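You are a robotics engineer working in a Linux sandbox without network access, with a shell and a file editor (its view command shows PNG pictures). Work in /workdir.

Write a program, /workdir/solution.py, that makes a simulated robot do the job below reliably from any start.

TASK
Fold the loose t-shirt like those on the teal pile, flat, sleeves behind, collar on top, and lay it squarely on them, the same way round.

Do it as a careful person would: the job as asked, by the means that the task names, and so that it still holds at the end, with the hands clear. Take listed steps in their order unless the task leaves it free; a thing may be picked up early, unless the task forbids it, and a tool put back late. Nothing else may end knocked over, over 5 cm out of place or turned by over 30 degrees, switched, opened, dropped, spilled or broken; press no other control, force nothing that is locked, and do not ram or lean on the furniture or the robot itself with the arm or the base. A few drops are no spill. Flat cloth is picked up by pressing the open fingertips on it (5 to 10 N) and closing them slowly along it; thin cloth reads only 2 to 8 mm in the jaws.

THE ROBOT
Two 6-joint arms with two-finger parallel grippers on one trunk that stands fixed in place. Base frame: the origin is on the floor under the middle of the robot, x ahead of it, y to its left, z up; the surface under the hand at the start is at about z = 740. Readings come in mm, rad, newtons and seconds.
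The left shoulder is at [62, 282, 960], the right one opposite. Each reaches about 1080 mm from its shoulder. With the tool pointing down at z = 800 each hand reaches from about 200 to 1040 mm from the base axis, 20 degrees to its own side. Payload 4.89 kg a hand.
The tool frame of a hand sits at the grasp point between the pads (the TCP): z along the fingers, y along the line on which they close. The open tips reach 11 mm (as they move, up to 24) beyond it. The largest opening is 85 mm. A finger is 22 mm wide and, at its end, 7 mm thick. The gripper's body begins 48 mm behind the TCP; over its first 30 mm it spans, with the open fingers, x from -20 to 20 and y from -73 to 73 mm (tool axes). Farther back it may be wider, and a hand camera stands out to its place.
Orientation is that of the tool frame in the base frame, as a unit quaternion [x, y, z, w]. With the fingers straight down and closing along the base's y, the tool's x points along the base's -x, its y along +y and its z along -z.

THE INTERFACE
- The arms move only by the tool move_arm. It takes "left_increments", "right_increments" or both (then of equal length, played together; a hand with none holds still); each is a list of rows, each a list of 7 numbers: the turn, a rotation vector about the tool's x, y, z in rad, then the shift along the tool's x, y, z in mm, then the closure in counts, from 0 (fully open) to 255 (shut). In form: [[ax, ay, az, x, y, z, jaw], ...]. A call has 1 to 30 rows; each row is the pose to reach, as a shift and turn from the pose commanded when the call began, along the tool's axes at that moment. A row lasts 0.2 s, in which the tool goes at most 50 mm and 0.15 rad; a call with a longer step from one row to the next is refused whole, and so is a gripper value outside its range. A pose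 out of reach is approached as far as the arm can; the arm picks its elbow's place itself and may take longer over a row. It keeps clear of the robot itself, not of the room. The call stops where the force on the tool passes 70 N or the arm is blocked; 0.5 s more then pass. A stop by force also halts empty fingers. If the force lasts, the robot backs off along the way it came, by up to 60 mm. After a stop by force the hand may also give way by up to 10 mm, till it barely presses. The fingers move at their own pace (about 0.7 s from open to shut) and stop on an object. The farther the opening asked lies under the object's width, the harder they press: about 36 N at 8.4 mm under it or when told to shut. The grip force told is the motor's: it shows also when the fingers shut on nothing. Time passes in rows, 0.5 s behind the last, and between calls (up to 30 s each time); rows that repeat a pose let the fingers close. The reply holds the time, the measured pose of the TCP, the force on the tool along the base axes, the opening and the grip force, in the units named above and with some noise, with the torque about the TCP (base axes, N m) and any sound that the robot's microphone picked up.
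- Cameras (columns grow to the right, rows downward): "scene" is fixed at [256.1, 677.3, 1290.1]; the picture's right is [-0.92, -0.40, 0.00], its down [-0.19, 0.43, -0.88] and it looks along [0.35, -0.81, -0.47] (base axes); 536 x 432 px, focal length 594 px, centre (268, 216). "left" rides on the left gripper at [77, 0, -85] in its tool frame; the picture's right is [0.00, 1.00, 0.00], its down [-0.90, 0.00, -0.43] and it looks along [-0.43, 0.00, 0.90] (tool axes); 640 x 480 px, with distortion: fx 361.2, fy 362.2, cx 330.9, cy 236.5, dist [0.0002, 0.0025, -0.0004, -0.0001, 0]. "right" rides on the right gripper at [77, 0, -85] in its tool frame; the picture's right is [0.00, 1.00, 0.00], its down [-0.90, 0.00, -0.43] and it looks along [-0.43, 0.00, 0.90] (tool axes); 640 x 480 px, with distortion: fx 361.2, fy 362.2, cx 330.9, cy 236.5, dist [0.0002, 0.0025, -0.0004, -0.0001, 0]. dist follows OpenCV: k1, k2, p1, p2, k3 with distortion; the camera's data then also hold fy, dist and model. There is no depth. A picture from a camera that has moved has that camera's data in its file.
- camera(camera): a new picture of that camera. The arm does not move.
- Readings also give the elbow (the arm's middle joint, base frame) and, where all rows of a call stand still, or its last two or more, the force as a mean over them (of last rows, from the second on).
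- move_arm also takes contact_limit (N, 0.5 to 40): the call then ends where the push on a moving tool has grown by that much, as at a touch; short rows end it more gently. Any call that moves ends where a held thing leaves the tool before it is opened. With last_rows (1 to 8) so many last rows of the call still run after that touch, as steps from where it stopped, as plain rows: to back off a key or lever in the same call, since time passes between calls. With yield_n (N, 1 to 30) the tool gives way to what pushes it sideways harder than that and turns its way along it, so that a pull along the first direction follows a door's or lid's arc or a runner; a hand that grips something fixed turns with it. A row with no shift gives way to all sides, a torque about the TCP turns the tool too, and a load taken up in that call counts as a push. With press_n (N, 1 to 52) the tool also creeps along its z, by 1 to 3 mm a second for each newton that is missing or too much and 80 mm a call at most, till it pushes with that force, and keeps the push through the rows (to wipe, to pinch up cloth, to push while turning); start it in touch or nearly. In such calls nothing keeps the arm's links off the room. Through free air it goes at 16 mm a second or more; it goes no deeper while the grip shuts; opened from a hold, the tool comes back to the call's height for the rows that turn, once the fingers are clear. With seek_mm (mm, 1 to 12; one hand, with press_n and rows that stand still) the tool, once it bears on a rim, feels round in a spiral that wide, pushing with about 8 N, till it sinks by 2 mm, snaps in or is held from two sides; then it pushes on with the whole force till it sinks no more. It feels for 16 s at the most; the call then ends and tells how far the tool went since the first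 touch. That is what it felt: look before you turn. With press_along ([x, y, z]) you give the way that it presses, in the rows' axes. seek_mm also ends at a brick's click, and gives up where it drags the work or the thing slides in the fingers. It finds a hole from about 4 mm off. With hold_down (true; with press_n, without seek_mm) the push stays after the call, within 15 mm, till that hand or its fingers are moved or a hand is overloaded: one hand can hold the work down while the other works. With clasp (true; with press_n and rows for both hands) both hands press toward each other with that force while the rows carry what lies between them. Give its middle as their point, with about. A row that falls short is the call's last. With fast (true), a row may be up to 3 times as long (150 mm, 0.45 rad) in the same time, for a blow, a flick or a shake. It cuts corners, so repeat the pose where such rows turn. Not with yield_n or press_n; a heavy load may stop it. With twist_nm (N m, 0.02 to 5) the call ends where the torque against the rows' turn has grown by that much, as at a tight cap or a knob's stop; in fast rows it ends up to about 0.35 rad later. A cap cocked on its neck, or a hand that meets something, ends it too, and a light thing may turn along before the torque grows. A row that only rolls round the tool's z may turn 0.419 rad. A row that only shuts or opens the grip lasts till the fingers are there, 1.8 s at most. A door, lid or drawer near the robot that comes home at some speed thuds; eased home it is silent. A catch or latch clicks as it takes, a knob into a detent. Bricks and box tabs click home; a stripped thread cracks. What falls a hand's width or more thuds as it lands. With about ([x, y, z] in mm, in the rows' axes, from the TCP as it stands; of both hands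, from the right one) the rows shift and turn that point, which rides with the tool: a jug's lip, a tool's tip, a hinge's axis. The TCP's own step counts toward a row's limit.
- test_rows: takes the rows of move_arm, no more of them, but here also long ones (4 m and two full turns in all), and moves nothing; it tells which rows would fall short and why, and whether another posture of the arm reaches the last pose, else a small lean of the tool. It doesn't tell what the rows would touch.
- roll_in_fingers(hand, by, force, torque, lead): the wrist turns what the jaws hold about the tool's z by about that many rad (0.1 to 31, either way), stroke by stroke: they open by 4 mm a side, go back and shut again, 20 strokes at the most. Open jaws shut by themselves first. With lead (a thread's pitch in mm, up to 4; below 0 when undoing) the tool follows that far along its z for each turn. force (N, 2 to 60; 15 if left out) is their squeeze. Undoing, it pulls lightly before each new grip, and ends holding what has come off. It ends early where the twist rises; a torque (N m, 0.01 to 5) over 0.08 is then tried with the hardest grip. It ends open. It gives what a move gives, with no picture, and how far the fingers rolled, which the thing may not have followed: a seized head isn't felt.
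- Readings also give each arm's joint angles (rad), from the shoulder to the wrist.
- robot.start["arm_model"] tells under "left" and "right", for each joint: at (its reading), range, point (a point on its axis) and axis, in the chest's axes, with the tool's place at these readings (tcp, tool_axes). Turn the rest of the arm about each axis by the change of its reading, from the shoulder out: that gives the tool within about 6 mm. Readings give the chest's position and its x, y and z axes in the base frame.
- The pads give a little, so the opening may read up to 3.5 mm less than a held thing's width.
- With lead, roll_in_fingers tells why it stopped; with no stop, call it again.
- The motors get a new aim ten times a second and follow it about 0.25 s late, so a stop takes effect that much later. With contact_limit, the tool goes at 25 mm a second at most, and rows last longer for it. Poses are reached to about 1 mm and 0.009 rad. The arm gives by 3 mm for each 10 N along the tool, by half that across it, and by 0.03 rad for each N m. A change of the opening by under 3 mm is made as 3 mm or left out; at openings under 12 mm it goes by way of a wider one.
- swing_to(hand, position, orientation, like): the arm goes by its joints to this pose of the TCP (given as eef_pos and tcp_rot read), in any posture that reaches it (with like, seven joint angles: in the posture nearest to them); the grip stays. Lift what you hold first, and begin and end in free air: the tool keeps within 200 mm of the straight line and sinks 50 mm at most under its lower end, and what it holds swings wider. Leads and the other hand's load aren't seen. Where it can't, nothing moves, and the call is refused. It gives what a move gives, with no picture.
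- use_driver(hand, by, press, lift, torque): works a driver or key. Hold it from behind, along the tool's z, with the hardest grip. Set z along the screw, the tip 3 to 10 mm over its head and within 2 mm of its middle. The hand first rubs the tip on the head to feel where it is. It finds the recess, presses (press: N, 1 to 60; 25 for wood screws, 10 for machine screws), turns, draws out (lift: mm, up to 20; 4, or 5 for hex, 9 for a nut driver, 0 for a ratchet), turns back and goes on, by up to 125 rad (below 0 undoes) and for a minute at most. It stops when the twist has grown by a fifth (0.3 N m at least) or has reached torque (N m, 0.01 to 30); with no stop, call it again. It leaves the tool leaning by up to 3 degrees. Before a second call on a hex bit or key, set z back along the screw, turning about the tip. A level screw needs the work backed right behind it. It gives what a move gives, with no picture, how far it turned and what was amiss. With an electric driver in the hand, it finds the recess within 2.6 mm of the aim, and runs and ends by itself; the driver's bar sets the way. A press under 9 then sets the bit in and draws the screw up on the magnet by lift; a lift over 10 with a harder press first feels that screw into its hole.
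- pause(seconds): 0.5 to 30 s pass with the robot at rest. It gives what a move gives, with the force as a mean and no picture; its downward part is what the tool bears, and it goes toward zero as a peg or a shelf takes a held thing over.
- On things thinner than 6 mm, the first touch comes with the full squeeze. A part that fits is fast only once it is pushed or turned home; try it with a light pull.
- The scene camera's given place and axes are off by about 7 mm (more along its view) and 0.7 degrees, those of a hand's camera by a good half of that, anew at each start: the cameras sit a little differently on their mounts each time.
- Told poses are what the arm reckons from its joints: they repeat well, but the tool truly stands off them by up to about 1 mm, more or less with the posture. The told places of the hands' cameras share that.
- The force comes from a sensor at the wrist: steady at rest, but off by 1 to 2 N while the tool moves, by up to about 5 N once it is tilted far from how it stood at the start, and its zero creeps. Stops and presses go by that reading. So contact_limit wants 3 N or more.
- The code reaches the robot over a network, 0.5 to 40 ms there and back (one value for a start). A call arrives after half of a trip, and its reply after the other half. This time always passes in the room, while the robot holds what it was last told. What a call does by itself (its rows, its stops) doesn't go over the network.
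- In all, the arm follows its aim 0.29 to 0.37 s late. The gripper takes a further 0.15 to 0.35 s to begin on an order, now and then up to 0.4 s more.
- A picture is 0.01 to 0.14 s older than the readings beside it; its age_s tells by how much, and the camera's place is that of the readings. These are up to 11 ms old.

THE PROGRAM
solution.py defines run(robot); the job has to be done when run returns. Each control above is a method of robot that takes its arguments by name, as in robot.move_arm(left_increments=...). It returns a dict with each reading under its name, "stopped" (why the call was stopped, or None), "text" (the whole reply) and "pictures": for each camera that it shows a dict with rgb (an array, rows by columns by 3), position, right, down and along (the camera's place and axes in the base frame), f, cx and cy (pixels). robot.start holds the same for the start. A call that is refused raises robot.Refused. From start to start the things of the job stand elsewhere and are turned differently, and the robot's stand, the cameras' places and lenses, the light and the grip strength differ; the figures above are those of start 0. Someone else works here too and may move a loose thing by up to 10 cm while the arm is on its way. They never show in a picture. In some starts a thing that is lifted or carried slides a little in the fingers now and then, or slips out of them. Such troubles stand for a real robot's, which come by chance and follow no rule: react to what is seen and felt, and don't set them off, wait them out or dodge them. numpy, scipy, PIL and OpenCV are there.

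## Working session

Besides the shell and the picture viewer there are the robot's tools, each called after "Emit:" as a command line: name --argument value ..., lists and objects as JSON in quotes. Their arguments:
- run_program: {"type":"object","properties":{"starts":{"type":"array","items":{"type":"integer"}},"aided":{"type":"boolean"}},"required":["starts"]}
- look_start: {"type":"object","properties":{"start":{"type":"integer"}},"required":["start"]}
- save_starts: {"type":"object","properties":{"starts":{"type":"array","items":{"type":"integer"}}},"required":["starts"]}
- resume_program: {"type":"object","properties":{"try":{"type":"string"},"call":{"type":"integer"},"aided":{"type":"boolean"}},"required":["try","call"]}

Start 0 reads:
time_s: 0.0
left_eef_pos: [654.7, 293.8, 993.9]
left_tcp_rot: [0.0, 1.0, 0.0, 0.0]
left_contact_force: [0.0, 0.0, 0.0]
left_moment: [0.0, 0.0, 0.0]
left_gripper_width: 85.1
left_finger_force: 0.0
left_joint angles: [-0.012, 0.295, 0.0, 1.614, 1.909, 1.571, -0.012]
left_elbow: [183.9, 415.1, 1367.1]
right_eef_pos: [531.4, -176.9, 1043.8]
right_tcp_rot: [-0.001, 1.0, 0.0, 0.0]
right_contact_force: [0.0, 0.0, 0.0]
right_moment: [0.0, 0.0, 0.0]
right_gripper_width: 85.1
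right_finger_force: 0.1
right_joint angles: [0.222, 0.08, 0.0, 1.742, 1.822, 1.571, 0.22]
right_elbow: [91.0, -405.9, 1384.0]
chest position: [0.1, -0.0, 960.1]
chest axes: [[1.0, 0.0, 0.0], [0.0, 1.0, 0.0], [0.0, 0.0, 1.0]]
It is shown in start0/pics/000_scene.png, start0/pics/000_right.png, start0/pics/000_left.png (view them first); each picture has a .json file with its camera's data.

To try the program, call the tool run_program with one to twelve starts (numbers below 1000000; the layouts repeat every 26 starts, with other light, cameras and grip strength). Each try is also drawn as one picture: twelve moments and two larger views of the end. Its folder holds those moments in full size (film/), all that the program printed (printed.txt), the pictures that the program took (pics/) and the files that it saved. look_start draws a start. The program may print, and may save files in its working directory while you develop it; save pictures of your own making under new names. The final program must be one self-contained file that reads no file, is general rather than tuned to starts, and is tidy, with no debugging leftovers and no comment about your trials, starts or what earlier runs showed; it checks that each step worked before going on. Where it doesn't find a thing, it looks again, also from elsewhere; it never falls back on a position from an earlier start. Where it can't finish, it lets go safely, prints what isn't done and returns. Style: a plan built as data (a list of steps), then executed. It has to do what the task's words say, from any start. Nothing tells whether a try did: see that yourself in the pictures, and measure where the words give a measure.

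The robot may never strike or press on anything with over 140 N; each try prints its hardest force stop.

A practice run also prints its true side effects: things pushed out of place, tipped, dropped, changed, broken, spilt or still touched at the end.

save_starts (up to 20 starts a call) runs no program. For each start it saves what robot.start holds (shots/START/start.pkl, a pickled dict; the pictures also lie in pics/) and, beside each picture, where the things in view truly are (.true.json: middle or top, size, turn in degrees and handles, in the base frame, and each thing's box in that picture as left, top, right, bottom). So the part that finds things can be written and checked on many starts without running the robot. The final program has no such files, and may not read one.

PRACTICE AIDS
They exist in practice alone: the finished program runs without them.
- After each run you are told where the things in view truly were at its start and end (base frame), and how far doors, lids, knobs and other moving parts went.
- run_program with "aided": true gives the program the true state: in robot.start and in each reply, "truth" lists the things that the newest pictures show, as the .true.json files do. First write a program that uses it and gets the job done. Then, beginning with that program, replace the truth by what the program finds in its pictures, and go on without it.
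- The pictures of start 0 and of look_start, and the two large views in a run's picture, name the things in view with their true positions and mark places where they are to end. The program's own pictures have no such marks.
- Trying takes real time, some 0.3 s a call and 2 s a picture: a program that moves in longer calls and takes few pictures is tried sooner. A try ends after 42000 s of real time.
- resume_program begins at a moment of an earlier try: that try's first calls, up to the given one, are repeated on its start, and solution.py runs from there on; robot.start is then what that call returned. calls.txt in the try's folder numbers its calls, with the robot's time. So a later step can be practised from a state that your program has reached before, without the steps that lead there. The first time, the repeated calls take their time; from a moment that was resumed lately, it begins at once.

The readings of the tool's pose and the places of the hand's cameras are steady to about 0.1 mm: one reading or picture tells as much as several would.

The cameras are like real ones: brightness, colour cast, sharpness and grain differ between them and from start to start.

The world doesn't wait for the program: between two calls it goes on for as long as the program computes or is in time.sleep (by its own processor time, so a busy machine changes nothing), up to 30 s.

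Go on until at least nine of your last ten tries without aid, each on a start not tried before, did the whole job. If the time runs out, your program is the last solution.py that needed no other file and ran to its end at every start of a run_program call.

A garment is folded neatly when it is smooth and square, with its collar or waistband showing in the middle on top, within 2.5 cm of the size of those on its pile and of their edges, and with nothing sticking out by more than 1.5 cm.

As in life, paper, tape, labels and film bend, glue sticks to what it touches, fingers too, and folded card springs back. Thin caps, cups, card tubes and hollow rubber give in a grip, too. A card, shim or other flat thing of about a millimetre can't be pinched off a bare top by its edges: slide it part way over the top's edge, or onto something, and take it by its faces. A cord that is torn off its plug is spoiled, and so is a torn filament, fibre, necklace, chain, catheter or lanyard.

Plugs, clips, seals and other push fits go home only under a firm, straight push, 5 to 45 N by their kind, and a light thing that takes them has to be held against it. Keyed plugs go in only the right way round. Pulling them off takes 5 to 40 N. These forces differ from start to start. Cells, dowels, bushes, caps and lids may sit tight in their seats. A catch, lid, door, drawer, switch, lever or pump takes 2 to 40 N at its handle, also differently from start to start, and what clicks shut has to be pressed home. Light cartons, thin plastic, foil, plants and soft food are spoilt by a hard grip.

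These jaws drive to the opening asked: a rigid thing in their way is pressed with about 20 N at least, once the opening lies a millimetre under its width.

```bash
cd /workdir; ls -laR . | head -50; cat start0/pics/*.json; nproc; free -g
```

```text
.:
total 16
drwxr-xr-x  4 agent agent 4096 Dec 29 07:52 .
drwxr-xr-x 22 root  root  4096 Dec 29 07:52 ..
drwxr-xr-x  2 agent agent 4096 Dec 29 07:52 pics
drwxr-xr-x  3 agent agent 4096 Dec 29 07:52 start0

./pics:
total 8
drwxr-xr-x 2 agent agent 4096 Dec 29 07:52 .
drwxr-xr-x 4 agent agent 4096 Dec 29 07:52 ..

./start0:
total 12
drwxr-xr-x 3 agent agent 4096 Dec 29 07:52 .
drwxr-xr-x 4 agent agent 4096 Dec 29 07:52 ..
drwxr-xr-x 2 agent agent 4096 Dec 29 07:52 pics

./start0/pics:
total 1072
drwxr-xr-x 2 agent agent   4096 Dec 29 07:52 .
drwxr-xr-x 3 agent agent   4096 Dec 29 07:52 ..
-rw-r--r-- 1 agent agent    272 Jan  1  1970 000_left.json
-rw-r--r-- 1 agent agent 333741 Jan  1  1970 000_left.png
-rw-r--r-- 1 agent agent    272 Jan  1  1970 000_right.json
-rw-r--r-- 1 agent agent 362066 Jan  1  1970 000_right.png
-rw-r--r-- 1 agent agent    196 Jan  1  1970 000_scene.json
-rw-r--r-- 1 agent agent 375468 Jan  1  1970 000_scene.png
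{"position": [578.9, 293.5, 1078.4], "right": [0.0006, 1.0, 0.0008], "down": [0.9027, -0.0008, 0.4304], "along": [0.4304, 0.0005, -0.9027], "f": 361.2, "cx": 330.9, "cy": 236.5, "fy": 362.2, "dist": [0.0002, 0.0025, -0.0004, -0.0001, 0], "model": "radial", "age_s": 0.018}{"position": [454.2, -177.2, 1127.6], "right": [-0.0001, 1.0, 0.0001], "down": [0.9029, 0.0001, 0.4298], "along": [0.4298, 0.0001, -0.9029], "f": 361.2, "cx": 330.9, "cy": 236.5, "fy": 362.2, "dist": [0.0002, 0.0025, -0.0004, -0.0001, 0], "model": "radial", "age_s": 0.03}{"position": [256.1, 677.3, 1290.1], "right": [-0.9187, -0.395, 0.0], "down": [-0.1859, 0.4325, -0.8823], "along": [0.3485, -0.8105, -0.4707], "f": 593.5, "cx": 268.0, "cy": 216.0, "age_s": 0.112}2
               total        used        free      shared  buff/cache   available
Mem:               3           0           3           0           0           3
Swap:              0           0           0
```

View /workdir/start0/pics/000_scene.png

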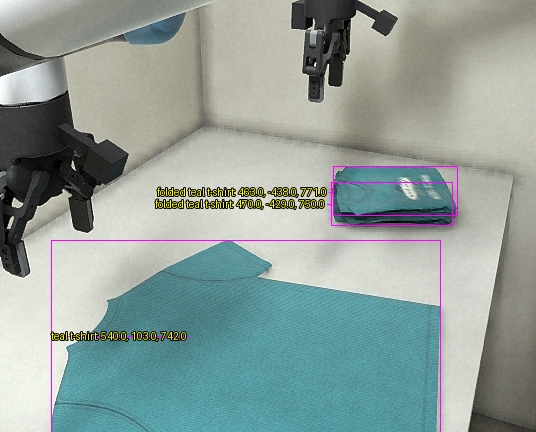

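View /workdir/start0/pics/000_left.png

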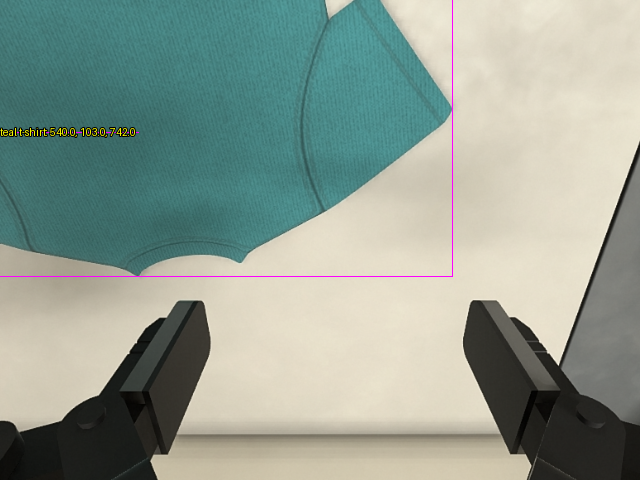

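View /workdir/start0/pics/000_right.png

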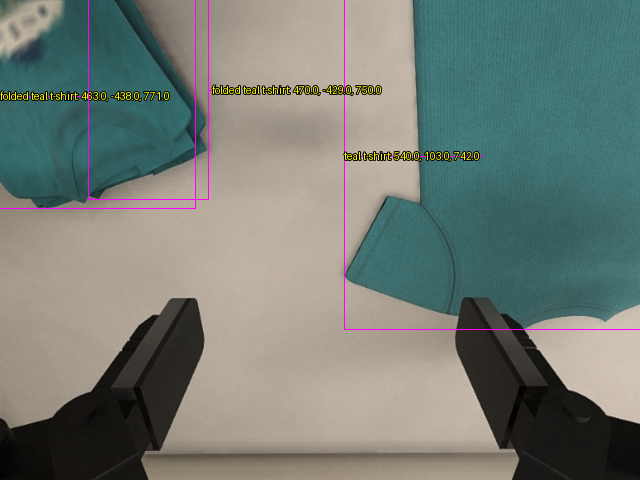

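Emit:
save_starts --starts '[0,1,2,3,4,5,6,7,8,9,10,11,12]'

```text
shots/0: start.pkl, pics/000_scene.true.json, pics/000_right.true.json, pics/000_left.true.json
shots/1: start.pkl, pics/000_scene.true.json, pics/000_right.true.json, pics/000_left.true.json
shots/2: start.pkl, pics/000_scene.true.json, pics/000_right.true.json, pics/000_left.true.json
shots/3: start.pkl, pics/000_scene.true.json, pics/000_right.true.json, pics/000_left.true.json
shots/4: start.pkl, pics/000_scene.true.json, pics/000_right.true.json, pics/000_left.true.json
shots/5: start.pkl, pics/000_scene.true.json, pics/000_right.true.json, pics/000_left.true.json
shots/6: start.pkl, pics/000_scene.true.json, pics/000_right.true.json, pics/000_left.true.json
shots/7: start.pkl, pics/000_scene.true.json, pics/000_right.true.json, pics/000_left.true.json
shots/8: start.pkl, pics/000_scene.true.json, pics/000_right.true.json, pics/000_left.true.json
shots/9: start.pkl, pics/000_scene.true.json, pics/000_right.true.json, pics/000_left.true.json
shots/10: start.pkl, pics/000_scene.true.json, pics/000_right.true.json, pics/000_left.true.json
shots/11: start.pkl, pics/000_scene.true.json, pics/000_right.true.json, pics/000_left.true.json
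shots/12: start.pkl, pics/000_scene.true.json, pics/000_right.true.json, pics/000_left.true.json
```

```bash
cd /workdir; ls -R shots | head -40; python3 -V; pip list 2>/dev/null
```

```text
shots:
0
1
10
11
12
2
3
4
5
6
7
8
9

shots/0:
pics
start.pkl

shots/0/pics:
000_left.json
000_left.png
000_left.true.json
000_right.json
000_right.png
000_right.true.json
000_scene.json
000_scene.png
000_scene.true.json

shots/1:
pics
start.pkl

shots/1/pics:
000_left.json
000_left.png
000_left.true.json
000_right.json
000_right.png
Python 3.13.15
```

Emit:
save_starts --starts '[13,14,15,16,17,18,19,20,21,22,23,24,25]'

```text
shots/13: start.pkl, pics/000_scene.true.json, pics/000_right.true.json, pics/000_left.true.json
shots/14: start.pkl, pics/000_scene.true.json, pics/000_right.true.json, pics/000_left.true.json
shots/15: start.pkl, pics/000_scene.true.json, pics/000_right.true.json, pics/000_left.true.json
shots/16: start.pkl, pics/000_scene.true.json, pics/000_right.true.json, pics/000_left.true.json
shots/17: start.pkl, pics/000_scene.true.json, pics/000_right.true.json, pics/000_left.true.json
shots/18: start.pkl, pics/000_scene.true.json, pics/000_right.true.json, pics/000_left.true.json
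shots/19: start.pkl, pics/000_scene.true.json, pics/000_right.true.json, pics/000_left.true.json
shots/20: start.pkl, pics/000_scene.true.json, pics/000_right.true.json, pics/000_left.true.json
shots/21: start.pkl, pics/000_scene.true.json, pics/000_right.true.json, pics/000_left.true.json
shots/22: start.pkl, pics/000_scene.true.json, pics/000_right.true.json, pics/000_left.true.json
shots/23: start.pkl, pics/000_scene.true.json, pics/000_right.true.json, pics/000_left.true.json
shots/24: start.pkl, pics/000_scene.true.json, pics/000_right.true.json, pics/000_left.true.json
shots/25: start.pkl, pics/000_scene.true.json, pics/000_right.true.json, pics/000_left.true.json
```

```bash
cd /workdir; cat shots/0/pics/*.true.json; python3 -c "
import pickle,pprint
s=pickle.load(open('shots/0/start.pkl','rb'))
for k,v in s.items():
    if k=='pictures':
        for c,p in v.items(): print(c,{a:(b.shape if a=='rgb' else b) for a,b in p.items()})
    else: print(k,':',v)
import numpy,scipy,cv2,PIL
print(numpy.__version__,scipy.__version__,cv2.__version__,PIL.__version__)
"; python3 -c "import matplotlib"; which gcc g++ cc; python3 -c "import numba"; python3 -c "import mujoco"
```

```text
{"time_s": 0.0, "things": [{"name": "teal t-shirt", "centre": [540.0, 103.0, 742.0], "corners": [[256.0, 246.0, 742.0], [310.0, -115.0, 742.0], [706.0, -150.0, 743.0], [625.0, 393.0, 743.0]], "top_z": 747.0, "own_corners": [[310.0, -115.0, 742.0], [256.0, 246.0, 742.0], [625.0, 393.0, 743.0], [706.0, -150.0, 743.0]], "lies_open": 1.0, "neck": [761.0, 136.0, 742.0], "box": [-1, -13, 452, 276]}, {"name": "folded teal t-shirt", "centre": [463.0, -438.0, 771.0], "size": [215.0, 244.0, 21.0], "yaw": -67.0, "tilt": 0, "foot_top_z": [761.0, 781.0]}, {"name": "folded teal t-shirt", "centre": [470.0, -429.0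, 750.0], "size": [215.0, 244.0, 21.0], "yaw": -69.0, "tilt": 0, "foot_top_z": [738.0, 762.0]}]}{"time_s": 0.0, "things": [{"name": "teal t-shirt", "centre": [540.0, 103.0, 742.0], "corners": [[256.0, 246.0, 742.0], [310.0, -115.0, 742.0], [706.0, -150.0, 743.0], [625.0, 393.0, 743.0]], "top_z": 747.0, "own_corners": [[310.0, -115.0, 742.0], [256.0, 246.0, 742.0], [625.0, 393.0, 743.0], [706.0, -150.0, 743.0]], "lies_open": 1.0, "neck": [761.0, 136.0, 742.0], "box": [344, -13, 663, 329]}, {"name": "folded teal t-shirt", "centre": [463.0, -438.0, 771.0], "size": [215.0, 244.0, 21.0], "yaw": -67.0, "tilt": 0, "foot_top_z": [761.0, 781.0], "box": [-1, -13, 195, 208]}, {"name": "folded teal t-shirt", "centre": [470.0, -429.0, 750.0], "size": [215.0, 244.0, 21.0], "yaw": -69.0, "tilt": 0, "foot_top_z": [738.0, 762.0], "box": [88, -13, 208, 199]}]}{"time_s": 0.0, "things": [{"name": "teal t-shirt", "centre": [540.0, 103.0, 742.0], "corners": [[256.0, 246.0, 742.0], [310.0, -115.0, 742.0], [706.0, -150.0, 743.0], [625.0, 393.0, 743.0]], "top_z": 747.0, "own_corners": [[310.0, -115.0, 742.0], [256.0, 246.0, 742.0], [625.0, 393.0, 743.0], [706.0, -150.0, 743.0]], "lies_open": 1.0, "neck": [761.0, 136.0, 742.0], "box": [51, 240, 440, 432]}, {"name": "folded teal t-shirt", "centre": [463.0, -438.0, 771.0], "size": [215.0, 244.0, 21.0], "yaw": -67.0, "tilt": 0, "foot_top_z": [761.0, 781.0], "box": [333, 166, 457, 215]}, {"name": "folded teal t-shirt", "centre": [470.0, -429.0, 750.0], "size": [215.0, 244.0, 21.0], "yaw": -69.0, "tilt": 0, "foot_top_z": [738.0, 762.0], "box": [331, 182, 452, 225]}]}stopped : None
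text : time_s: 0.0
left_eef_pos: [654.7, 293.8, 993.9]
left_tcp_rot: [0.0, 1.0, 0.0, 0.0]
left_contact_force: [0.0, 0.0, 0.0]
left_moment: [0.0, 0.0, 0.0]
left_gripper_width: 85.1
left_finger_force: 0.0
left_joint angles: [-0.012, 0.295, 0.0, 1.614, 1.909, 1.571, -0.012]
left_elbow: [183.9, 415.1, 1367.1]
right_eef_pos: [531.4, -176.9, 1043.8]
right_tcp_rot: [-0.001, 1.0, 0.0, 0.0]
right_contact_force: [0.0, 0.0, 0.0]
right_moment: [0.0, 0.0, 0.0]
right_gripper_width: 85.1
right_finger_force: 0.1
right_joint angles: [0.222, 0.08, 0.0, 1.742, 1.822, 1.571, 0.22]
right_elbow: [91.0, -405.9, 1384.0]
chest position: [0.1, -0.0, 960.1]
chest axes: [[1.0, 0.0, 0.0], [0.0, 1.0, 0.0], [0.0, 0.0, 1.0]]
time_s : 0.0
left_eef_pos : [654.7, 293.8, 993.9]
left_tcp_rot : [0.0, 1.0, 0.0, 0.0]
left_contact_force : [0.0, 0.0, 0.0]
left_moment : [0.0, 0.0, 0.0]
left_gripper_width : 85.1
left_finger_force : 0.0
left_joint angles : [-0.012, 0.295, 0.0, 1.614, 1.909, 1.571, -0.012]
left_elbow : [183.9, 415.1, 1367.1]
right_eef_pos : [531.4, -176.9, 1043.8]
right_tcp_rot : [-0.001, 1.0, 0.0, 0.0]
right_contact_force : [0.0, 0.0, 0.0]
right_moment : [0.0, 0.0, 0.0]
right_gripper_width : 85.1
right_finger_force : 0.1
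right_joint angles : [0.222, 0.08, 0.0, 1.742, 1.822, 1.571, 0.22]
right_elbow : [91.0, -405.9, 1384.0]
chest position : [0.1, -0.0, 960.1]
chest axes : [[1.0, 0.0, 0.0], [0.0, 1.0, 0.0], [0.0, 0.0, 1.0]]
scene {'position': array([ 256.1,  677.3, 1290.1]), 'right': array([-0.9187, -0.395 ,  0.    ]), 'down': array([-0.1859,  0.4325, -0.8823]), 'along': array([ 0.3485, -0.8105, -0.4707]), 'f': 593.5, 'cx': 268.0, 'cy': 216.0, 'age_s': 0.112, 'rgb': (432, 536, 3)}
right {'position': array([ 454.2, -177.2, 1127.6]), 'right': array([-1.e-04,  1.e+00,  1.e-04]), 'down': array([9.029e-01, 1.000e-04, 4.298e-01]), 'along': array([ 4.298e-01,  1.000e-04, -9.029e-01]), 'f': 361.2, 'cx': 330.9, 'cy': 236.5, 'fy': 362.2, 'dist': array([ 0.0002,  0.0025, -0.0004, -0.0001,  0.    ]), 'model': 'radial', 'age_s': 0.03, 'rgb': (480, 640, 3)}
left {'position': array([ 578.9,  293.5, 1078.4]), 'right': array([6.e-04, 1.e+00, 8.e-04]), 'down': array([ 9.027e-01, -8.000e-04,  4.304e-01]), 'along': array([ 4.304e-01,  5.000e-04, -9.027e-01]), 'f': 361.2, 'cx': 330.9, 'cy': 236.5, 'fy': 362.2, 'dist': array([ 0.0002,  0.0025, -0.0004, -0.0001,  0.    ]), 'model': 'radial', 'age_s': 0.018, 'rgb': (480, 640, 3)}
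arm_model : {'left': {'at': [-0.01292, 0.29514, 0.0, 1.61478, 1.90956, 1.5708, -0.01257], 'range': [[-2.96706, 2.96706], [-1.65806, 1.95477], [0.0, 0.0], [0.03491, 2.86234], [-1.15192, 4.76475], [-2.96706, 2.96706], [-3.05433, 3.05433]], 'point': [[60.0, 420.0, 0.0], [61.8, 282.0, 0.0], [61.8, 282.0, 0.0], [183.7, 414.6, 406.6], [553.4, 419.4, 276.2], [555.0, 292.4, 276.2], [654.9, 293.7, 176.2]], 'axis': [[0.0, 0.0, -1.0], [-0.0129, 0.9999, 0.0], [0.0, 0.0, 0.0], [-0.0129, 0.9999, 0.0], [0.0129, -0.9999, 0.0], [0.9999, 0.0129, -0.0004], [0.0004, 0.0, 1.0]], 'slides': [False, False, False, False, False, False, False], 'tcp': [654.9, 293.7, 34.1], 'tool_axes': [[-1.0, -0.0003, 0.0004], [-0.0003, 1.0, 0.0], [-0.0004, 0.0, -1.0]]}, 'right': {'at': [0.22113, 0.07959, 0.0, 1.74254, 1.82125, 1.57115, 0.22009], 'range': [[-2.96706, 2.96706], [-1.65806, 1.95477], [0.0, 0.0], [0.03491, 2.86234], [-1.15192, 4.76475], [-2.96706, 2.96706], [-3.05433, 3.05433]], 'point': [[60.0, -420.0, 0.0], [29.7, -285.4, 0.0], [29.7, -285.4, 0.0], [91.4, -405.8, 423.7], [461.9, -322.5, 326.1], [434.0, -198.6, 326.1], [531.5, -176.7, 226.1]], 'axis': [[0.0, 0.0, 1.0], [-0.2194, 0.9756, 0.0], [0.0, 0.0, 0.0], [-0.2194, 0.9756, 0.0], [0.2194, -0.9756, 0.0], [-0.9756, -0.2194, 0.0008], [-0.0007, -0.0006, -1.0]], 'slides': [False, False, False, False, False, False, False], 'tcp': [531.4, -176.8, 84.0], 'tool_axes': [[-1.0, -0.001, 0.0007], [-0.001, 1.0, -0.0006], [-0.0007, -0.0006, -1.0]]}}
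2.3.5 1.16.1 4.12.0 12.3.0Traceback (most recent call last):
  File "<string>", line 1, in <module>
    import matplotlib
ModuleNotFoundError: No module named 'matplotlib'
which: no gcc in (/usr/local/sbin:/usr/local/bin:/usr/sbin:/usr/bin:/sbin:/bin)
which: no g++ in (/usr/local/sbin:/usr/local/bin:/usr/sbin:/usr/bin:/sbin:/bin)
which: no cc in (/usr/local/sbin:/usr/local/bin:/usr/sbin:/usr/bin:/sbin:/bin)
Traceback (most recent call last):
  File "<string>", line 1, in <module>
    import numba
ModuleNotFoundError: No module named 'numba'
```

```bash
cd /workdir; mkdir -p dev; cat > dev/sheet.py <<'E'
import pickle,json,numpy as np,cv2
for g in range(0,26,7):
    rows=[]
    for s in range(g,min(g+7,26)):
        st=pickle.load(open(f'shots/{s}/start.pkl','rb'))
        ims=[cv2.resize(st['pictures'][c]['rgb'][:,:,::-1],(360,270),interpolation=cv2.INTER_AREA) for c in ('scene','right','left')]
        im=np.hstack(ims).copy(); cv2.putText(im,str(s),(5,25),0,1,(0,0,255),2); rows.append(im)
    cv2.imwrite(f'dev/sheet{g}.png',np.vstack(rows))
for s in range(26):
    st=pickle.load(open(f'shots/{s}/start.pkl','rb'))
    t=json.load(open(f'shots/{s}/pics/000_scene.true.json'))
    print(s,st['left_eef_pos'],st['right_eef_pos'],st['chest position'],st['pictures']['scene']['position'],st['pictures']['scene']['along'])
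    for th in t['things']:
        print('    ',{k:v for k,v in th.items() if k not in('box','corners')})
E
python3 dev/sheet.py
```

```text
0 [654.7, 293.8, 993.9] [531.4, -176.9, 1043.8] [0.1, -0.0, 960.1] [ 256.1  677.3 1290.1] [ 0.3485 -0.8105 -0.4707]
     {'name': 'teal t-shirt', 'centre': [540.0, 103.0, 742.0], 'top_z': 747.0, 'own_corners': [[310.0, -115.0, 742.0], [256.0, 246.0, 742.0], [625.0, 393.0, 743.0], [706.0, -150.0, 743.0]], 'lies_open': 1.0, 'neck': [761.0, 136.0, 742.0]}
     {'name': 'folded teal t-shirt', 'centre': [463.0, -438.0, 771.0], 'size': [215.0, 244.0, 21.0], 'yaw': -67.0, 'tilt': 0, 'foot_top_z': [761.0, 781.0]}
     {'name': 'folded teal t-shirt', 'centre': [470.0, -429.0, 750.0], 'size': [215.0, 244.0, 21.0], 'yaw': -69.0, 'tilt': 0, 'foot_top_z': [738.0, 762.0]}
1 [563.6, 225.3, 1057.2] [537.4, -158.3, 976.1] [0.1, 0.0, 959.8] [ 148.   568.  1299.2] [ 0.4604 -0.7398 -0.4906]
     {'name': 'teal t-shirt', 'centre': [591.0, 79.0, 742.0], 'top_z': 747.0, 'own_corners': [[312.0, -73.0, 742.0], [354.0, 289.0, 743.0], [748.0, 337.0, 743.0], [686.0, -208.0, 743.0]], 'lies_open': 1.0, 'neck': [813.0, 54.0, 742.0]}
     {'name': 'folded teal t-shirt', 'centre': [416.0, -367.0, 771.0], 'size': [215.0, 244.0, 21.0], 'yaw': -98.0, 'tilt': 0, 'foot_top_z': [761.0, 781.0]}
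     {'name': 'folded teal t-shirt', 'centre': [426.0, -371.0, 750.0], 'size': [215.0, 244.0, 21.0], 'yaw': -100.0, 'tilt': 0, 'foot_top_z': [738.0, 762.0]}
2 [637.5, 321.7, 1027.1] [541.3, -143.1, 1058.8] [-0.0, -0.0, 960.0] [1015.1   56.8 1442.9] [-0.6767  0.0565 -0.7341]
     {'name': 'teal t-shirt', 'centre': [659.0, 122.0, 742.0], 'top_z': 748.0, 'own_corners': [[383.0, -35.0, 742.0], [418.0, 328.0, 742.0], [812.0, 383.0, 743.0], [759.0, -163.0, 743.0]], 'lies_open': 1.0, 'neck': [882.0, 101.0, 742.0]}
     {'name': 'folded teal t-shirt', 'centre': [592.0, -379.0, 771.0], 'size': [215.0, 244.0, 21.0], 'yaw': -103.0, 'tilt': 0, 'foot_top_z': [761.0, 781.0]}
     {'name': 'folded teal t-shirt', 'centre': [601.0, -381.0, 750.0], 'size': [215.0, 244.0, 21.0], 'yaw': -105.0, 'tilt': 0, 'foot_top_z': [738.0, 762.0]}
3 [529.9, 182.9, 984.5] [688.6, -403.1, 1034.1] [0.0, 0.0, 960.0] [ 869.1 -535.4 1503.4] [-0.4226  0.5256 -0.7384]
     {'name': 'teal t-shirt', 'centre': [497.0, -31.0, 742.0], 'top_z': 747.0, 'own_corners': [[224.0, -192.0, 742.0], [252.0, 171.0, 742.0], [645.0, 233.0, 743.0], [602.0, -314.0, 743.0]], 'lies_open': 1.0, 'neck': [720.0, -48.0, 742.0]}
     {'name': 'folded teal t-shirt', 'centre': [499.0, -508.0, 771.0], 'size': [215.0, 244.0, 21.0], 'yaw': -112.0, 'tilt': 0, 'foot_top_z': [761.0, 781.0]}
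     {'name': 'folded teal t-shirt', 'centre': [509.0, -505.0, 750.0], 'size': [215.0, 244.0, 21.0], 'yaw': -114.0, 'tilt': 0, 'foot_top_z': [738.0, 762.0]}
4 [700.6, 343.7, 1031.8] [590.9, -151.7, 990.0] [-0.2, -0.1, 960.2] [ 773.3 -278.2 1556.3] [-0.4639  0.3519 -0.813 ]
     {'name': 'teal t-shirt', 'centre': [490.0, 96.0, 742.0], 'top_z': 747.0, 'own_corners': [[239.0, -99.0, 742.0], [222.0, 265.0, 742.0], [604.0, 376.0, 743.0], [630.0, -172.0, 743.0]], 'lies_open': 1.0, 'neck': [714.0, 106.0, 742.0]}
     {'name': 'folded teal t-shirt', 'centre': [380.0, -396.0, 771.0], 'size': [215.0, 244.0, 21.0], 'yaw': -83.0, 'tilt': 0, 'foot_top_z': [761.0, 781.0]}
     {'name': 'folded teal t-shirt', 'centre': [392.0, -386.0, 750.0], 'size': [215.0, 244.0, 21.0], 'yaw': -86.0, 'tilt': 0, 'foot_top_z': [738.0, 762.0]}
5 [545.8, 127.3, 1080.1] [627.5, -414.1, 1054.2] [-0.1, -0.0, 960.1] [ 404.   540.8 1312.6] [ 0.0444 -0.8431 -0.536 ]
     {'name': 'teal t-shirt', 'centre': [547.0, -29.0, 742.0], 'top_z': 747.0, 'own_corners': [[271.0, -186.0, 742.0], [306.0, 177.0, 742.0], [699.0, 232.0, 743.0], [647.0, -314.0, 743.0]], 'lies_open': 1.0, 'neck': [770.0, -50.0, 742.0]}
     {'name': 'folded teal t-shirt', 'centre': [431.0, -449.0, 771.0], 'size': [215.0, 244.0, 21.0], 'yaw': -78.0, 'tilt': 0, 'foot_top_z': [761.0, 781.0]}
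     {'name': 'folded teal t-shirt', 'centre': [442.0, -436.0, 750.0], 'size': [215.0, 244.0, 21.0], 'yaw': -80.0, 'tilt': 0, 'foot_top_z': [738.0, 762.0]}
6 [584.3, 197.9, 1033.5] [534.8, -302.1, 1030.8] [0.2, -0.2, 960.0] [ 901.  -331.1 1441.5] [-0.6108  0.4275 -0.6665]
     {'name': 'teal t-shirt', 'centre': [531.0, 20.0, 742.0], 'top_z': 747.0, 'own_corners': [[277.0, -170.0, 742.0], [266.0, 194.0, 742.0], [649.0, 299.0, 743.0], [666.0, -250.0, 743.0]], 'lies_open': 1.0, 'neck': [755.0, 27.0, 742.0]}
     {'name': 'folded teal t-shirt', 'centre': [510.0, -477.0, 771.0], 'size': [215.0, 244.0, 21.0], 'yaw': -73.0, 'tilt': 0, 'foot_top_z': [761.0, 781.0]}
     {'name': 'folded teal t-shirt', 'centre': [520.0, -464.0, 750.0], 'size': [215.0, 244.0, 21.0], 'yaw': -75.0, 'tilt': 0, 'foot_top_z': [738.0, 762.0]}
7 [678.8, 272.6, 991.1] [603.2, -246.9, 981.7] [0.2, 0.0, 960.0] [ 921.9  297.4 1490.4] [-0.516  -0.4584 -0.7237]
     {'name': 'teal t-shirt', 'centre': [613.0, -5.0, 742.0], 'top_z': 747.0, 'own_corners': [[355.0, -189.0, 742.0], [352.0, 176.0, 743.0], [738.0, 270.0, 743.0], [742.0, -278.0, 743.0]], 'lies_open': 1.0, 'neck': [837.0, -3.0, 742.0]}
     {'name': 'folded teal t-shirt', 'centre': [439.0, -443.0, 771.0], 'size': [215.0, 244.0, 21.0], 'yaw': -106.0, 'tilt': 0, 'foot_top_z': [761.0, 781.0]}
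     {'name': 'folded teal t-shirt', 'centre': [449.0, -444.0, 750.0], 'size': [215.0, 244.0, 21.0], 'yaw': -109.0, 'tilt': 0, 'foot_top_z': [738.0, 762.0]}
8 [552.4, 280.5, 1014.7] [598.7, -131.6, 1052.1] [0.0, 0.1, 959.9] [ 969.5  233.4 1424.7] [-0.6342 -0.2435 -0.7338]
     {'name': 'teal t-shirt', 'centre': [643.0, 125.0, 742.0], 'top_z': 747.0, 'own_corners': [[404.0, -84.0, 742.0], [365.0, 279.0, 743.0], [740.0, 411.0, 743.0], [798.0, -134.0, 743.0]], 'lies_open': 1.0, 'neck': [866.0, 149.0, 742.0]}
     {'name': 'folded teal t-shirt', 'centre': [507.0, -329.0, 771.0], 'size': [215.0, 244.0, 21.0], 'yaw': -94.0, 'tilt': 0, 'foot_top_z': [761.0, 781.0]}
     {'name': 'folded teal t-shirt', 'centre': [516.0, -330.0, 750.0], 'size': [215.0, 244.0, 21.0], 'yaw': -97.0, 'tilt': 0, 'foot_top_z': [738.0, 762.0]}
9 [622.4, 395.2, 1003.0] [522.3, -202.8, 1080.7] [0.0, -0.2, 960.2] [ 895.6 -305.3 1446.1] [-0.5099  0.5064 -0.6954]
     {'name': 'teal t-shirt', 'centre': [623.0, 97.0, 742.0], 'top_z': 747.0, 'own_corners': [[332.0, -31.0, 742.0], [404.0, 327.0, 742.0], [801.0, 341.0, 743.0], [694.0, -197.0, 743.0]], 'lies_open': 1.0, 'neck': [842.0, 53.0, 742.0]}
     {'name': 'folded teal t-shirt', 'centre': [579.0, -391.0, 771.0], 'size': [215.0, 244.0, 21.0], 'yaw': -85.0, 'tilt': 0, 'foot_top_z': [761.0, 781.0]}
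     {'name': 'folded teal t-shirt', 'centre': [591.0, -382.0, 750.0], 'size': [215.0, 244.0, 21.0], 'yaw': -87.0, 'tilt': 0, 'foot_top_z': [738.0, 762.0]}
10 [549.2, 114.9, 1054.5] [621.2, -514.9, 1051.6] [0.0, 0.0, 960.1] [ 145.4  249.1 1562.7] [ 0.4916 -0.468  -0.7343]
     {'name': 'teal t-shirt', 'centre': [482.0, -89.0, 742.0], 'top_z': 747.0, 'own_corners': [[219.0, -267.0, 742.0], [226.0, 98.0, 742.0], [614.0, 183.0, 743.0], [604.0, -366.0, 743.0]], 'lies_open': 1.0, 'neck': [706.0, -93.0, 742.0]}
     {'name': 'folded teal t-shirt', 'centre': [404.0, -559.0, 771.0], 'size': [215.0, 244.0, 21.0], 'yaw': -92.0, 'tilt': 0, 'foot_top_z': [761.0, 781.0]}
     {'name': 'folded teal t-shirt', 'centre': [413.0, -557.0, 750.0], 'size': [215.0, 244.0, 21.0], 'yaw': -94.0, 'tilt': 0, 'foot_top_z': [738.0, 762.0]}
11 [612.8, 380.7, 1058.4] [544.6, -133.1, 1036.8] [0.0, -0.1, 960.1] [ 969.5  454.7 1397.8] [-0.6446 -0.4564 -0.6134]
     {'name': 'teal t-shirt', 'centre': [568.0, 101.0, 742.0], 'top_z': 749.0, 'own_corners': [[314.0, -89.0, 742.0], [303.0, 275.0, 742.0], [686.0, 380.0, 743.0], [703.0, -169.0, 743.0]], 'lies_open': 1.0, 'neck': [792.0, 108.0, 742.0]}
     {'name': 'folded teal t-shirt', 'centre': [568.0, -345.0, 771.0], 'size': [215.0, 244.0, 21.0], 'yaw': -87.0, 'tilt': 0, 'foot_top_z': [761.0, 781.0]}
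     {'name': 'folded teal t-shirt', 'centre': [578.0, -339.0, 750.0], 'size': [215.0, 244.0, 21.0], 'yaw': -90.0, 'tilt': 0, 'foot_top_z': [738.0, 762.0]}
12 [567.7, 208.1, 1043.6] [641.0, -237.4, 1063.3] [0.0, -0.2, 960.0] [ 967.   116.6 1476.8] [-0.6331 -0.2176 -0.7429]
     {'name': 'teal t-shirt', 'centre': [595.0, 33.0, 742.0], 'top_z': 747.0, 'own_corners': [[336.0, -150.0, 742.0], [335.0, 214.0, 742.0], [721.0, 308.0, 743.0], [723.0, -241.0, 743.0]], 'lies_open': 1.0, 'neck': [819.0, 34.0, 742.0]}
     {'name': 'folded teal t-shirt', 'centre': [534.0, -489.0, 771.0], 'size': [215.0, 244.0, 21.0], 'yaw': -60.0, 'tilt': 0, 'foot_top_z': [761.0, 781.0]}
     {'name': 'folded teal t-shirt', 'centre': [539.0, -480.0, 750.0], 'size': [215.0, 244.0, 21.0], 'yaw': -62.0, 'tilt': 0, 'foot_top_z': [738.0, 762.0]}
13 [678.1, 414.9, 1039.8] [582.7, -137.6, 983.3] [-0.0, -0.1, 960.0] [ 325.4 -322.6 1579.5] [ 0.1131  0.664  -0.7391]
     {'name': 'teal t-shirt', 'centre': [531.0, 144.0, 742.0], 'top_z': 747.0, 'own_corners': [[280.0, -50.0, 742.0], [263.0, 314.0, 742.0], [645.0, 424.0, 743.0], [670.0, -125.0, 743.0]], 'lies_open': 1.0, 'neck': [755.0, 154.0, 742.0]}
     {'name': 'folded teal t-shirt', 'centre': [365.0, -282.0, 771.0], 'size': [215.0, 244.0, 21.0], 'yaw': -98.0, 'tilt': 0, 'foot_top_z': [761.0, 781.0]}
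     {'name': 'folded teal t-shirt', 'centre': [374.0, -286.0, 750.0], 'size': [215.0, 244.0, 21.0], 'yaw': -100.0, 'tilt': 0, 'foot_top_z': [738.0, 762.0]}
14 [574.5, 310.9, 985.4] [538.6, -153.4, 979.4] [0.2, 0.1, 960.1] [ 824.3  388.1 1439.3] [-0.4937 -0.5215 -0.696 ]
     {'name': 'teal t-shirt', 'centre': [517.0, 92.0, 742.0], 'top_z': 747.0, 'own_corners': [[241.0, -65.0, 742.0], [276.0, 298.0, 742.0], [670.0, 353.0, 743.0], [617.0, -193.0, 743.0]], 'lies_open': 1.0, 'neck': [740.0, 71.0, 742.0]}
     {'name': 'folded teal t-shirt', 'centre': [476.0, -411.0, 771.0], 'size': [215.0, 244.0, 21.0], 'yaw': -78.0, 'tilt': 0, 'foot_top_z': [761.0, 781.0]}
     {'name': 'folded teal t-shirt', 'centre': [487.0, -398.0, 750.0], 'size': [215.0, 244.0, 21.0], 'yaw': -81.0, 'tilt': 0, 'foot_top_z': [738.0, 762.0]}
15 [627.0, 186.3, 1005.2] [637.1, -337.1, 1072.2] [-0.0, 0.2, 959.9] [ 312.2  801.  1665.5] [ 0.2515 -0.738  -0.6262]
     {'name': 'teal t-shirt', 'centre': [494.0, 63.0, 742.0], 'top_z': 747.0, 'own_corners': [[208.0, -76.0, 742.0], [267.0, 284.0, 742.0], [663.0, 313.0, 743.0], [575.0, -228.0, 743.0]], 'lies_open': 1.0, 'neck': [715.0, 27.0, 742.0]}
     {'name': 'folded teal t-shirt', 'centre': [470.0, -423.0, 771.0], 'size': [215.0, 244.0, 21.0], 'yaw': -102.0, 'tilt': 0, 'foot_top_z': [761.0, 781.0]}
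     {'name': 'folded teal t-shirt', 'centre': [479.0, -426.0, 750.0], 'size': [215.0, 244.0, 21.0], 'yaw': -104.0, 'tilt': 0, 'foot_top_z': [738.0, 762.0]}
16 [619.9, 309.4, 985.0] [588.3, -196.7, 1001.0] [-0.1, 0.0, 960.1] [ 958.6  349.4 1396. ] [-0.6147 -0.4312 -0.6605]
     {'name': 'teal t-shirt', 'centre': [625.0, 76.0, 742.0], 'top_z': 747.0, 'own_corners': [[391.0, -138.0, 742.0], [344.0, 223.0, 742.0], [715.0, 365.0, 743.0], [786.0, -180.0, 743.0]], 'lies_open': 1.0, 'neck': [847.0, 105.0, 742.0]}
     {'name': 'folded teal t-shirt', 'centre': [474.0, -428.0, 771.0], 'size': [215.0, 244.0, 21.0], 'yaw': -71.0, 'tilt': 0, 'foot_top_z': [761.0, 781.0]}
     {'name': 'folded teal t-shirt', 'centre': [483.0, -415.0, 750.0], 'size': [215.0, 244.0, 21.0], 'yaw': -74.0, 'tilt': 0, 'foot_top_z': [738.0, 762.0]}
17 [716.6, 370.6, 996.6] [567.2, -187.6, 989.0] [-0.1, 0.2, 960.0] [ 924.4 -250.4 1506.9] [-0.4566  0.4731 -0.7535]
     {'name': 'teal t-shirt', 'centre': [603.0, 85.0, 742.0], 'top_z': 747.0, 'own_corners': [[367.0, -127.0, 742.0], [323.0, 235.0, 742.0], [696.0, 373.0, 743.0], [762.0, -172.0, 743.0]], 'lies_open': 1.0, 'neck': [825.0, 112.0, 742.0]}
     {'name': 'folded teal t-shirt', 'centre': [531.0, -425.0, 771.0], 'size': [215.0, 244.0, 21.0], 'yaw': -89.0, 'tilt': 0, 'foot_top_z': [761.0, 781.0]}
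     {'name': 'folded teal t-shirt', 'centre': [540.0, -421.0, 750.0], 'size': [215.0, 244.0, 21.0], 'yaw': -91.0, 'tilt': 0, 'foot_top_z': [738.0, 762.0]}
18 [532.4, 175.5, 1014.4] [542.0, -258.0, 1054.8] [0.0, -0.1, 960.0] [ 820.4  209.8 1467.1] [-0.4678 -0.4072 -0.7844]
     {'name': 'teal t-shirt', 'centre': [555.0, 44.0, 742.0], 'top_z': 747.0, 'own_corners': [[270.0, -96.0, 742.0], [327.0, 264.0, 742.0], [723.0, 295.0, 743.0], [637.0, -247.0, 743.0]], 'lies_open': 1.0, 'neck': [776.0, 9.0, 742.0]}
     {'name': 'folded teal t-shirt', 'centre': [523.0, -460.0, 771.0], 'size': [215.0, 244.0, 21.0], 'yaw': -110.0, 'tilt': 0, 'foot_top_z': [761.0, 781.0]}
     {'name': 'folded teal t-shirt', 'centre': [533.0, -459.0, 750.0], 'size': [215.0, 244.0, 21.0], 'yaw': -112.0, 'tilt': 0, 'foot_top_z': [738.0, 762.0]}
19 [555.3, 292.4, 981.6] [536.7, -161.6, 1067.9] [-0.1, 0.1, 959.8] [ 719.1 -487.9 1303.7] [-0.4289  0.7258 -0.5378]
     {'name': 'teal t-shirt', 'centre': [547.0, 79.0, 742.0], 'top_z': 747.0, 'own_corners': [[318.0, -141.0, 742.0], [262.0, 220.0, 742.0], [630.0, 370.0, 743.0], [714.0, -172.0, 743.0]], 'lies_open': 1.0, 'neck': [768.0, 114.0, 742.0]}
     {'name': 'folded teal t-shirt', 'centre': [436.0, -426.0, 771.0], 'size': [215.0, 244.0, 21.0], 'yaw': -92.0, 'tilt': 0, 'foot_top_z': [761.0, 781.0]}
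     {'name': 'folded teal t-shirt', 'centre': [445.0, -424.0, 750.0], 'size': [215.0, 244.0, 21.0], 'yaw': -94.0, 'tilt': 0, 'foot_top_z': [738.0, 762.0]}
20 [592.1, 350.9, 982.5] [552.0, -98.1, 1029.5] [-0.1, 0.1, 959.9] [  81.3  608.3 1365.2] [ 0.5162 -0.6526 -0.5547]
     {'name': 'teal t-shirt', 'centre': [491.0, 147.0, 742.0], 'top_z': 747.0, 'own_corners': [[230.0, -34.0, 742.0], [233.0, 331.0, 743.0], [620.0, 420.0, 743.0], [616.0, -128.0, 743.0]], 'lies_open': 1.0, 'neck': [715.0, 145.0, 742.0]}
     {'name': 'folded teal t-shirt', 'centre': [480.0, -384.0, 771.0], 'size': [215.0, 244.0, 21.0], 'yaw': -75.0, 'tilt': 0, 'foot_top_z': [761.0, 781.0]}
     {'name': 'folded teal t-shirt', 'centre': [490.0, -371.0, 750.0], 'size': [215.0, 244.0, 21.0], 'yaw': -78.0, 'tilt': 0, 'foot_top_z': [738.0, 762.0]}
21 [599.6, 292.6, 1010.5] [659.6, -353.6, 973.6] [0.1, 0.0, 959.9] [ 841.8  544.6 1369. ] [-0.4772 -0.6641 -0.5756]
     {'name': 'teal t-shirt', 'centre': [547.0, 34.0, 742.0], 'top_z': 747.0, 'own_corners': [[260.0, -101.0, 742.0], [322.0, 258.0, 742.0], [719.0, 283.0, 743.0], [625.0, -258.0, 743.0]], 'lies_open': 1.0, 'neck': [768.0, -4.0, 742.0]}
     {'name': 'folded teal t-shirt', 'centre': [478.0, -435.0, 771.0], 'size': [215.0, 244.0, 21.0], 'yaw': -106.0, 'tilt': 0, 'foot_top_z': [761.0, 781.0]}
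     {'name': 'folded teal t-shirt', 'centre': [487.0, -435.0, 750.0], 'size': [215.0, 244.0, 21.0], 'yaw': -109.0, 'tilt': 0, 'foot_top_z': [738.0, 762.0]}
22 [627.7, 203.0, 1050.5] [531.9, -177.8, 1080.6] [-0.0, 0.1, 959.9] [ 852.4 -341.8 1419.4] [-0.4668  0.5416 -0.6991]
     {'name': 'teal t-shirt', 'centre': [569.0, 25.0, 742.0], 'top_z': 748.0, 'own_corners': [[324.0, -177.0, 742.0], [296.0, 187.0, 742.0], [674.0, 308.0, 743.0], [717.0, -239.0, 743.0]], 'lies_open': 1.0, 'neck': [792.0, 42.0, 742.0]}
     {'name': 'folded teal t-shirt', 'centre': [431.0, -419.0, 771.0], 'size': [215.0, 244.0, 21.0], 'yaw': -64.0, 'tilt': 0, 'foot_top_z': [761.0, 781.0]}
     {'name': 'folded teal t-shirt', 'centre': [439.0, -410.0, 750.0], 'size': [215.0, 244.0, 21.0], 'yaw': -67.0, 'tilt': 0, 'foot_top_z': [738.0, 762.0]}
23 [545.1, 363.0, 1010.1] [554.1, -81.9, 980.7] [0.1, -0.1, 960.0] [ 874.3  278.5 1449.1] [-0.632  -0.2255 -0.7415]
     {'name': 'teal t-shirt', 'centre': [547.0, 162.0, 742.0], 'top_z': 747.0, 'own_corners': [[270.0, 6.0, 742.0], [307.0, 369.0, 742.0], [700.0, 423.0, 743.0], [646.0, -124.0, 743.0]], 'lies_open': 1.0, 'neck': [770.0, 140.0, 742.0]}
     {'name': 'folded teal t-shirt', 'centre': [513.0, -363.0, 771.0], 'size': [215.0, 244.0, 21.0], 'yaw': -113.0, 'tilt': 0, 'foot_top_z': [761.0, 781.0]}
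     {'name': 'folded teal t-shirt', 'centre': [523.0, -359.0, 750.0], 'size': [215.0, 244.0, 21.0], 'yaw': -115.0, 'tilt': 0, 'foot_top_z': [738.0, 762.0]}
24 [568.2, 280.9, 1029.1] [622.8, -324.1, 1042.0] [-0.1, 0.0, 959.9] [ 791.1 -418.3 1537.7] [-0.344   0.4889 -0.8017]
     {'name': 'teal t-shirt', 'centre': [488.0, 24.0, 742.0], 'top_z': 747.0, 'own_corners': [[213.0, -134.0, 742.0], [245.0, 229.0, 742.0], [639.0, 287.0, 743.0], [590.0, -260.0, 743.0]], 'lies_open': 1.0, 'neck': [711.0, 5.0, 742.0]}
     {'name': 'folded teal t-shirt', 'centre': [438.0, -489.0, 771.0], 'size': [215.0, 244.0, 21.0], 'yaw': -100.0, 'tilt': 0, 'foot_top_z': [761.0, 781.0]}
     {'name': 'folded teal t-shirt', 'centre': [447.0, -493.0, 750.0], 'size': [215.0, 244.0, 21.0], 'yaw': -102.0, 'tilt': 0, 'foot_top_z': [738.0, 762.0]}
25 [530.5, 183.5, 989.4] [551.4, -304.0, 1041.6] [-0.0, -0.2, 960.1] [ 186.7 -644.1 1358.4] [ 0.3572  0.771  -0.5272]
     {'name': 'teal t-shirt', 'centre': [507.0, -14.0, 742.0], 'top_z': 747.0, 'own_corners': [[276.0, -232.0, 742.0], [224.0, 129.0, 742.0], [593.0, 276.0, 743.0], [672.0, -267.0, 743.0]], 'lies_open': 1.0, 'neck': [729.0, 19.0, 742.0]}
     {'name': 'folded teal t-shirt', 'centre': [403.0, -457.0, 771.0], 'size': [215.0, 244.0, 21.0], 'yaw': -90.0, 'tilt': 0, 'foot_top_z': [761.0, 781.0]}
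     {'name': 'folded teal t-shirt', 'centre': [412.0, -453.0, 750.0], 'size': [215.0, 244.0, 21.0], 'yaw': -92.0, 'tilt': 0, 'foot_top_z': [738.0, 762.0]}
```

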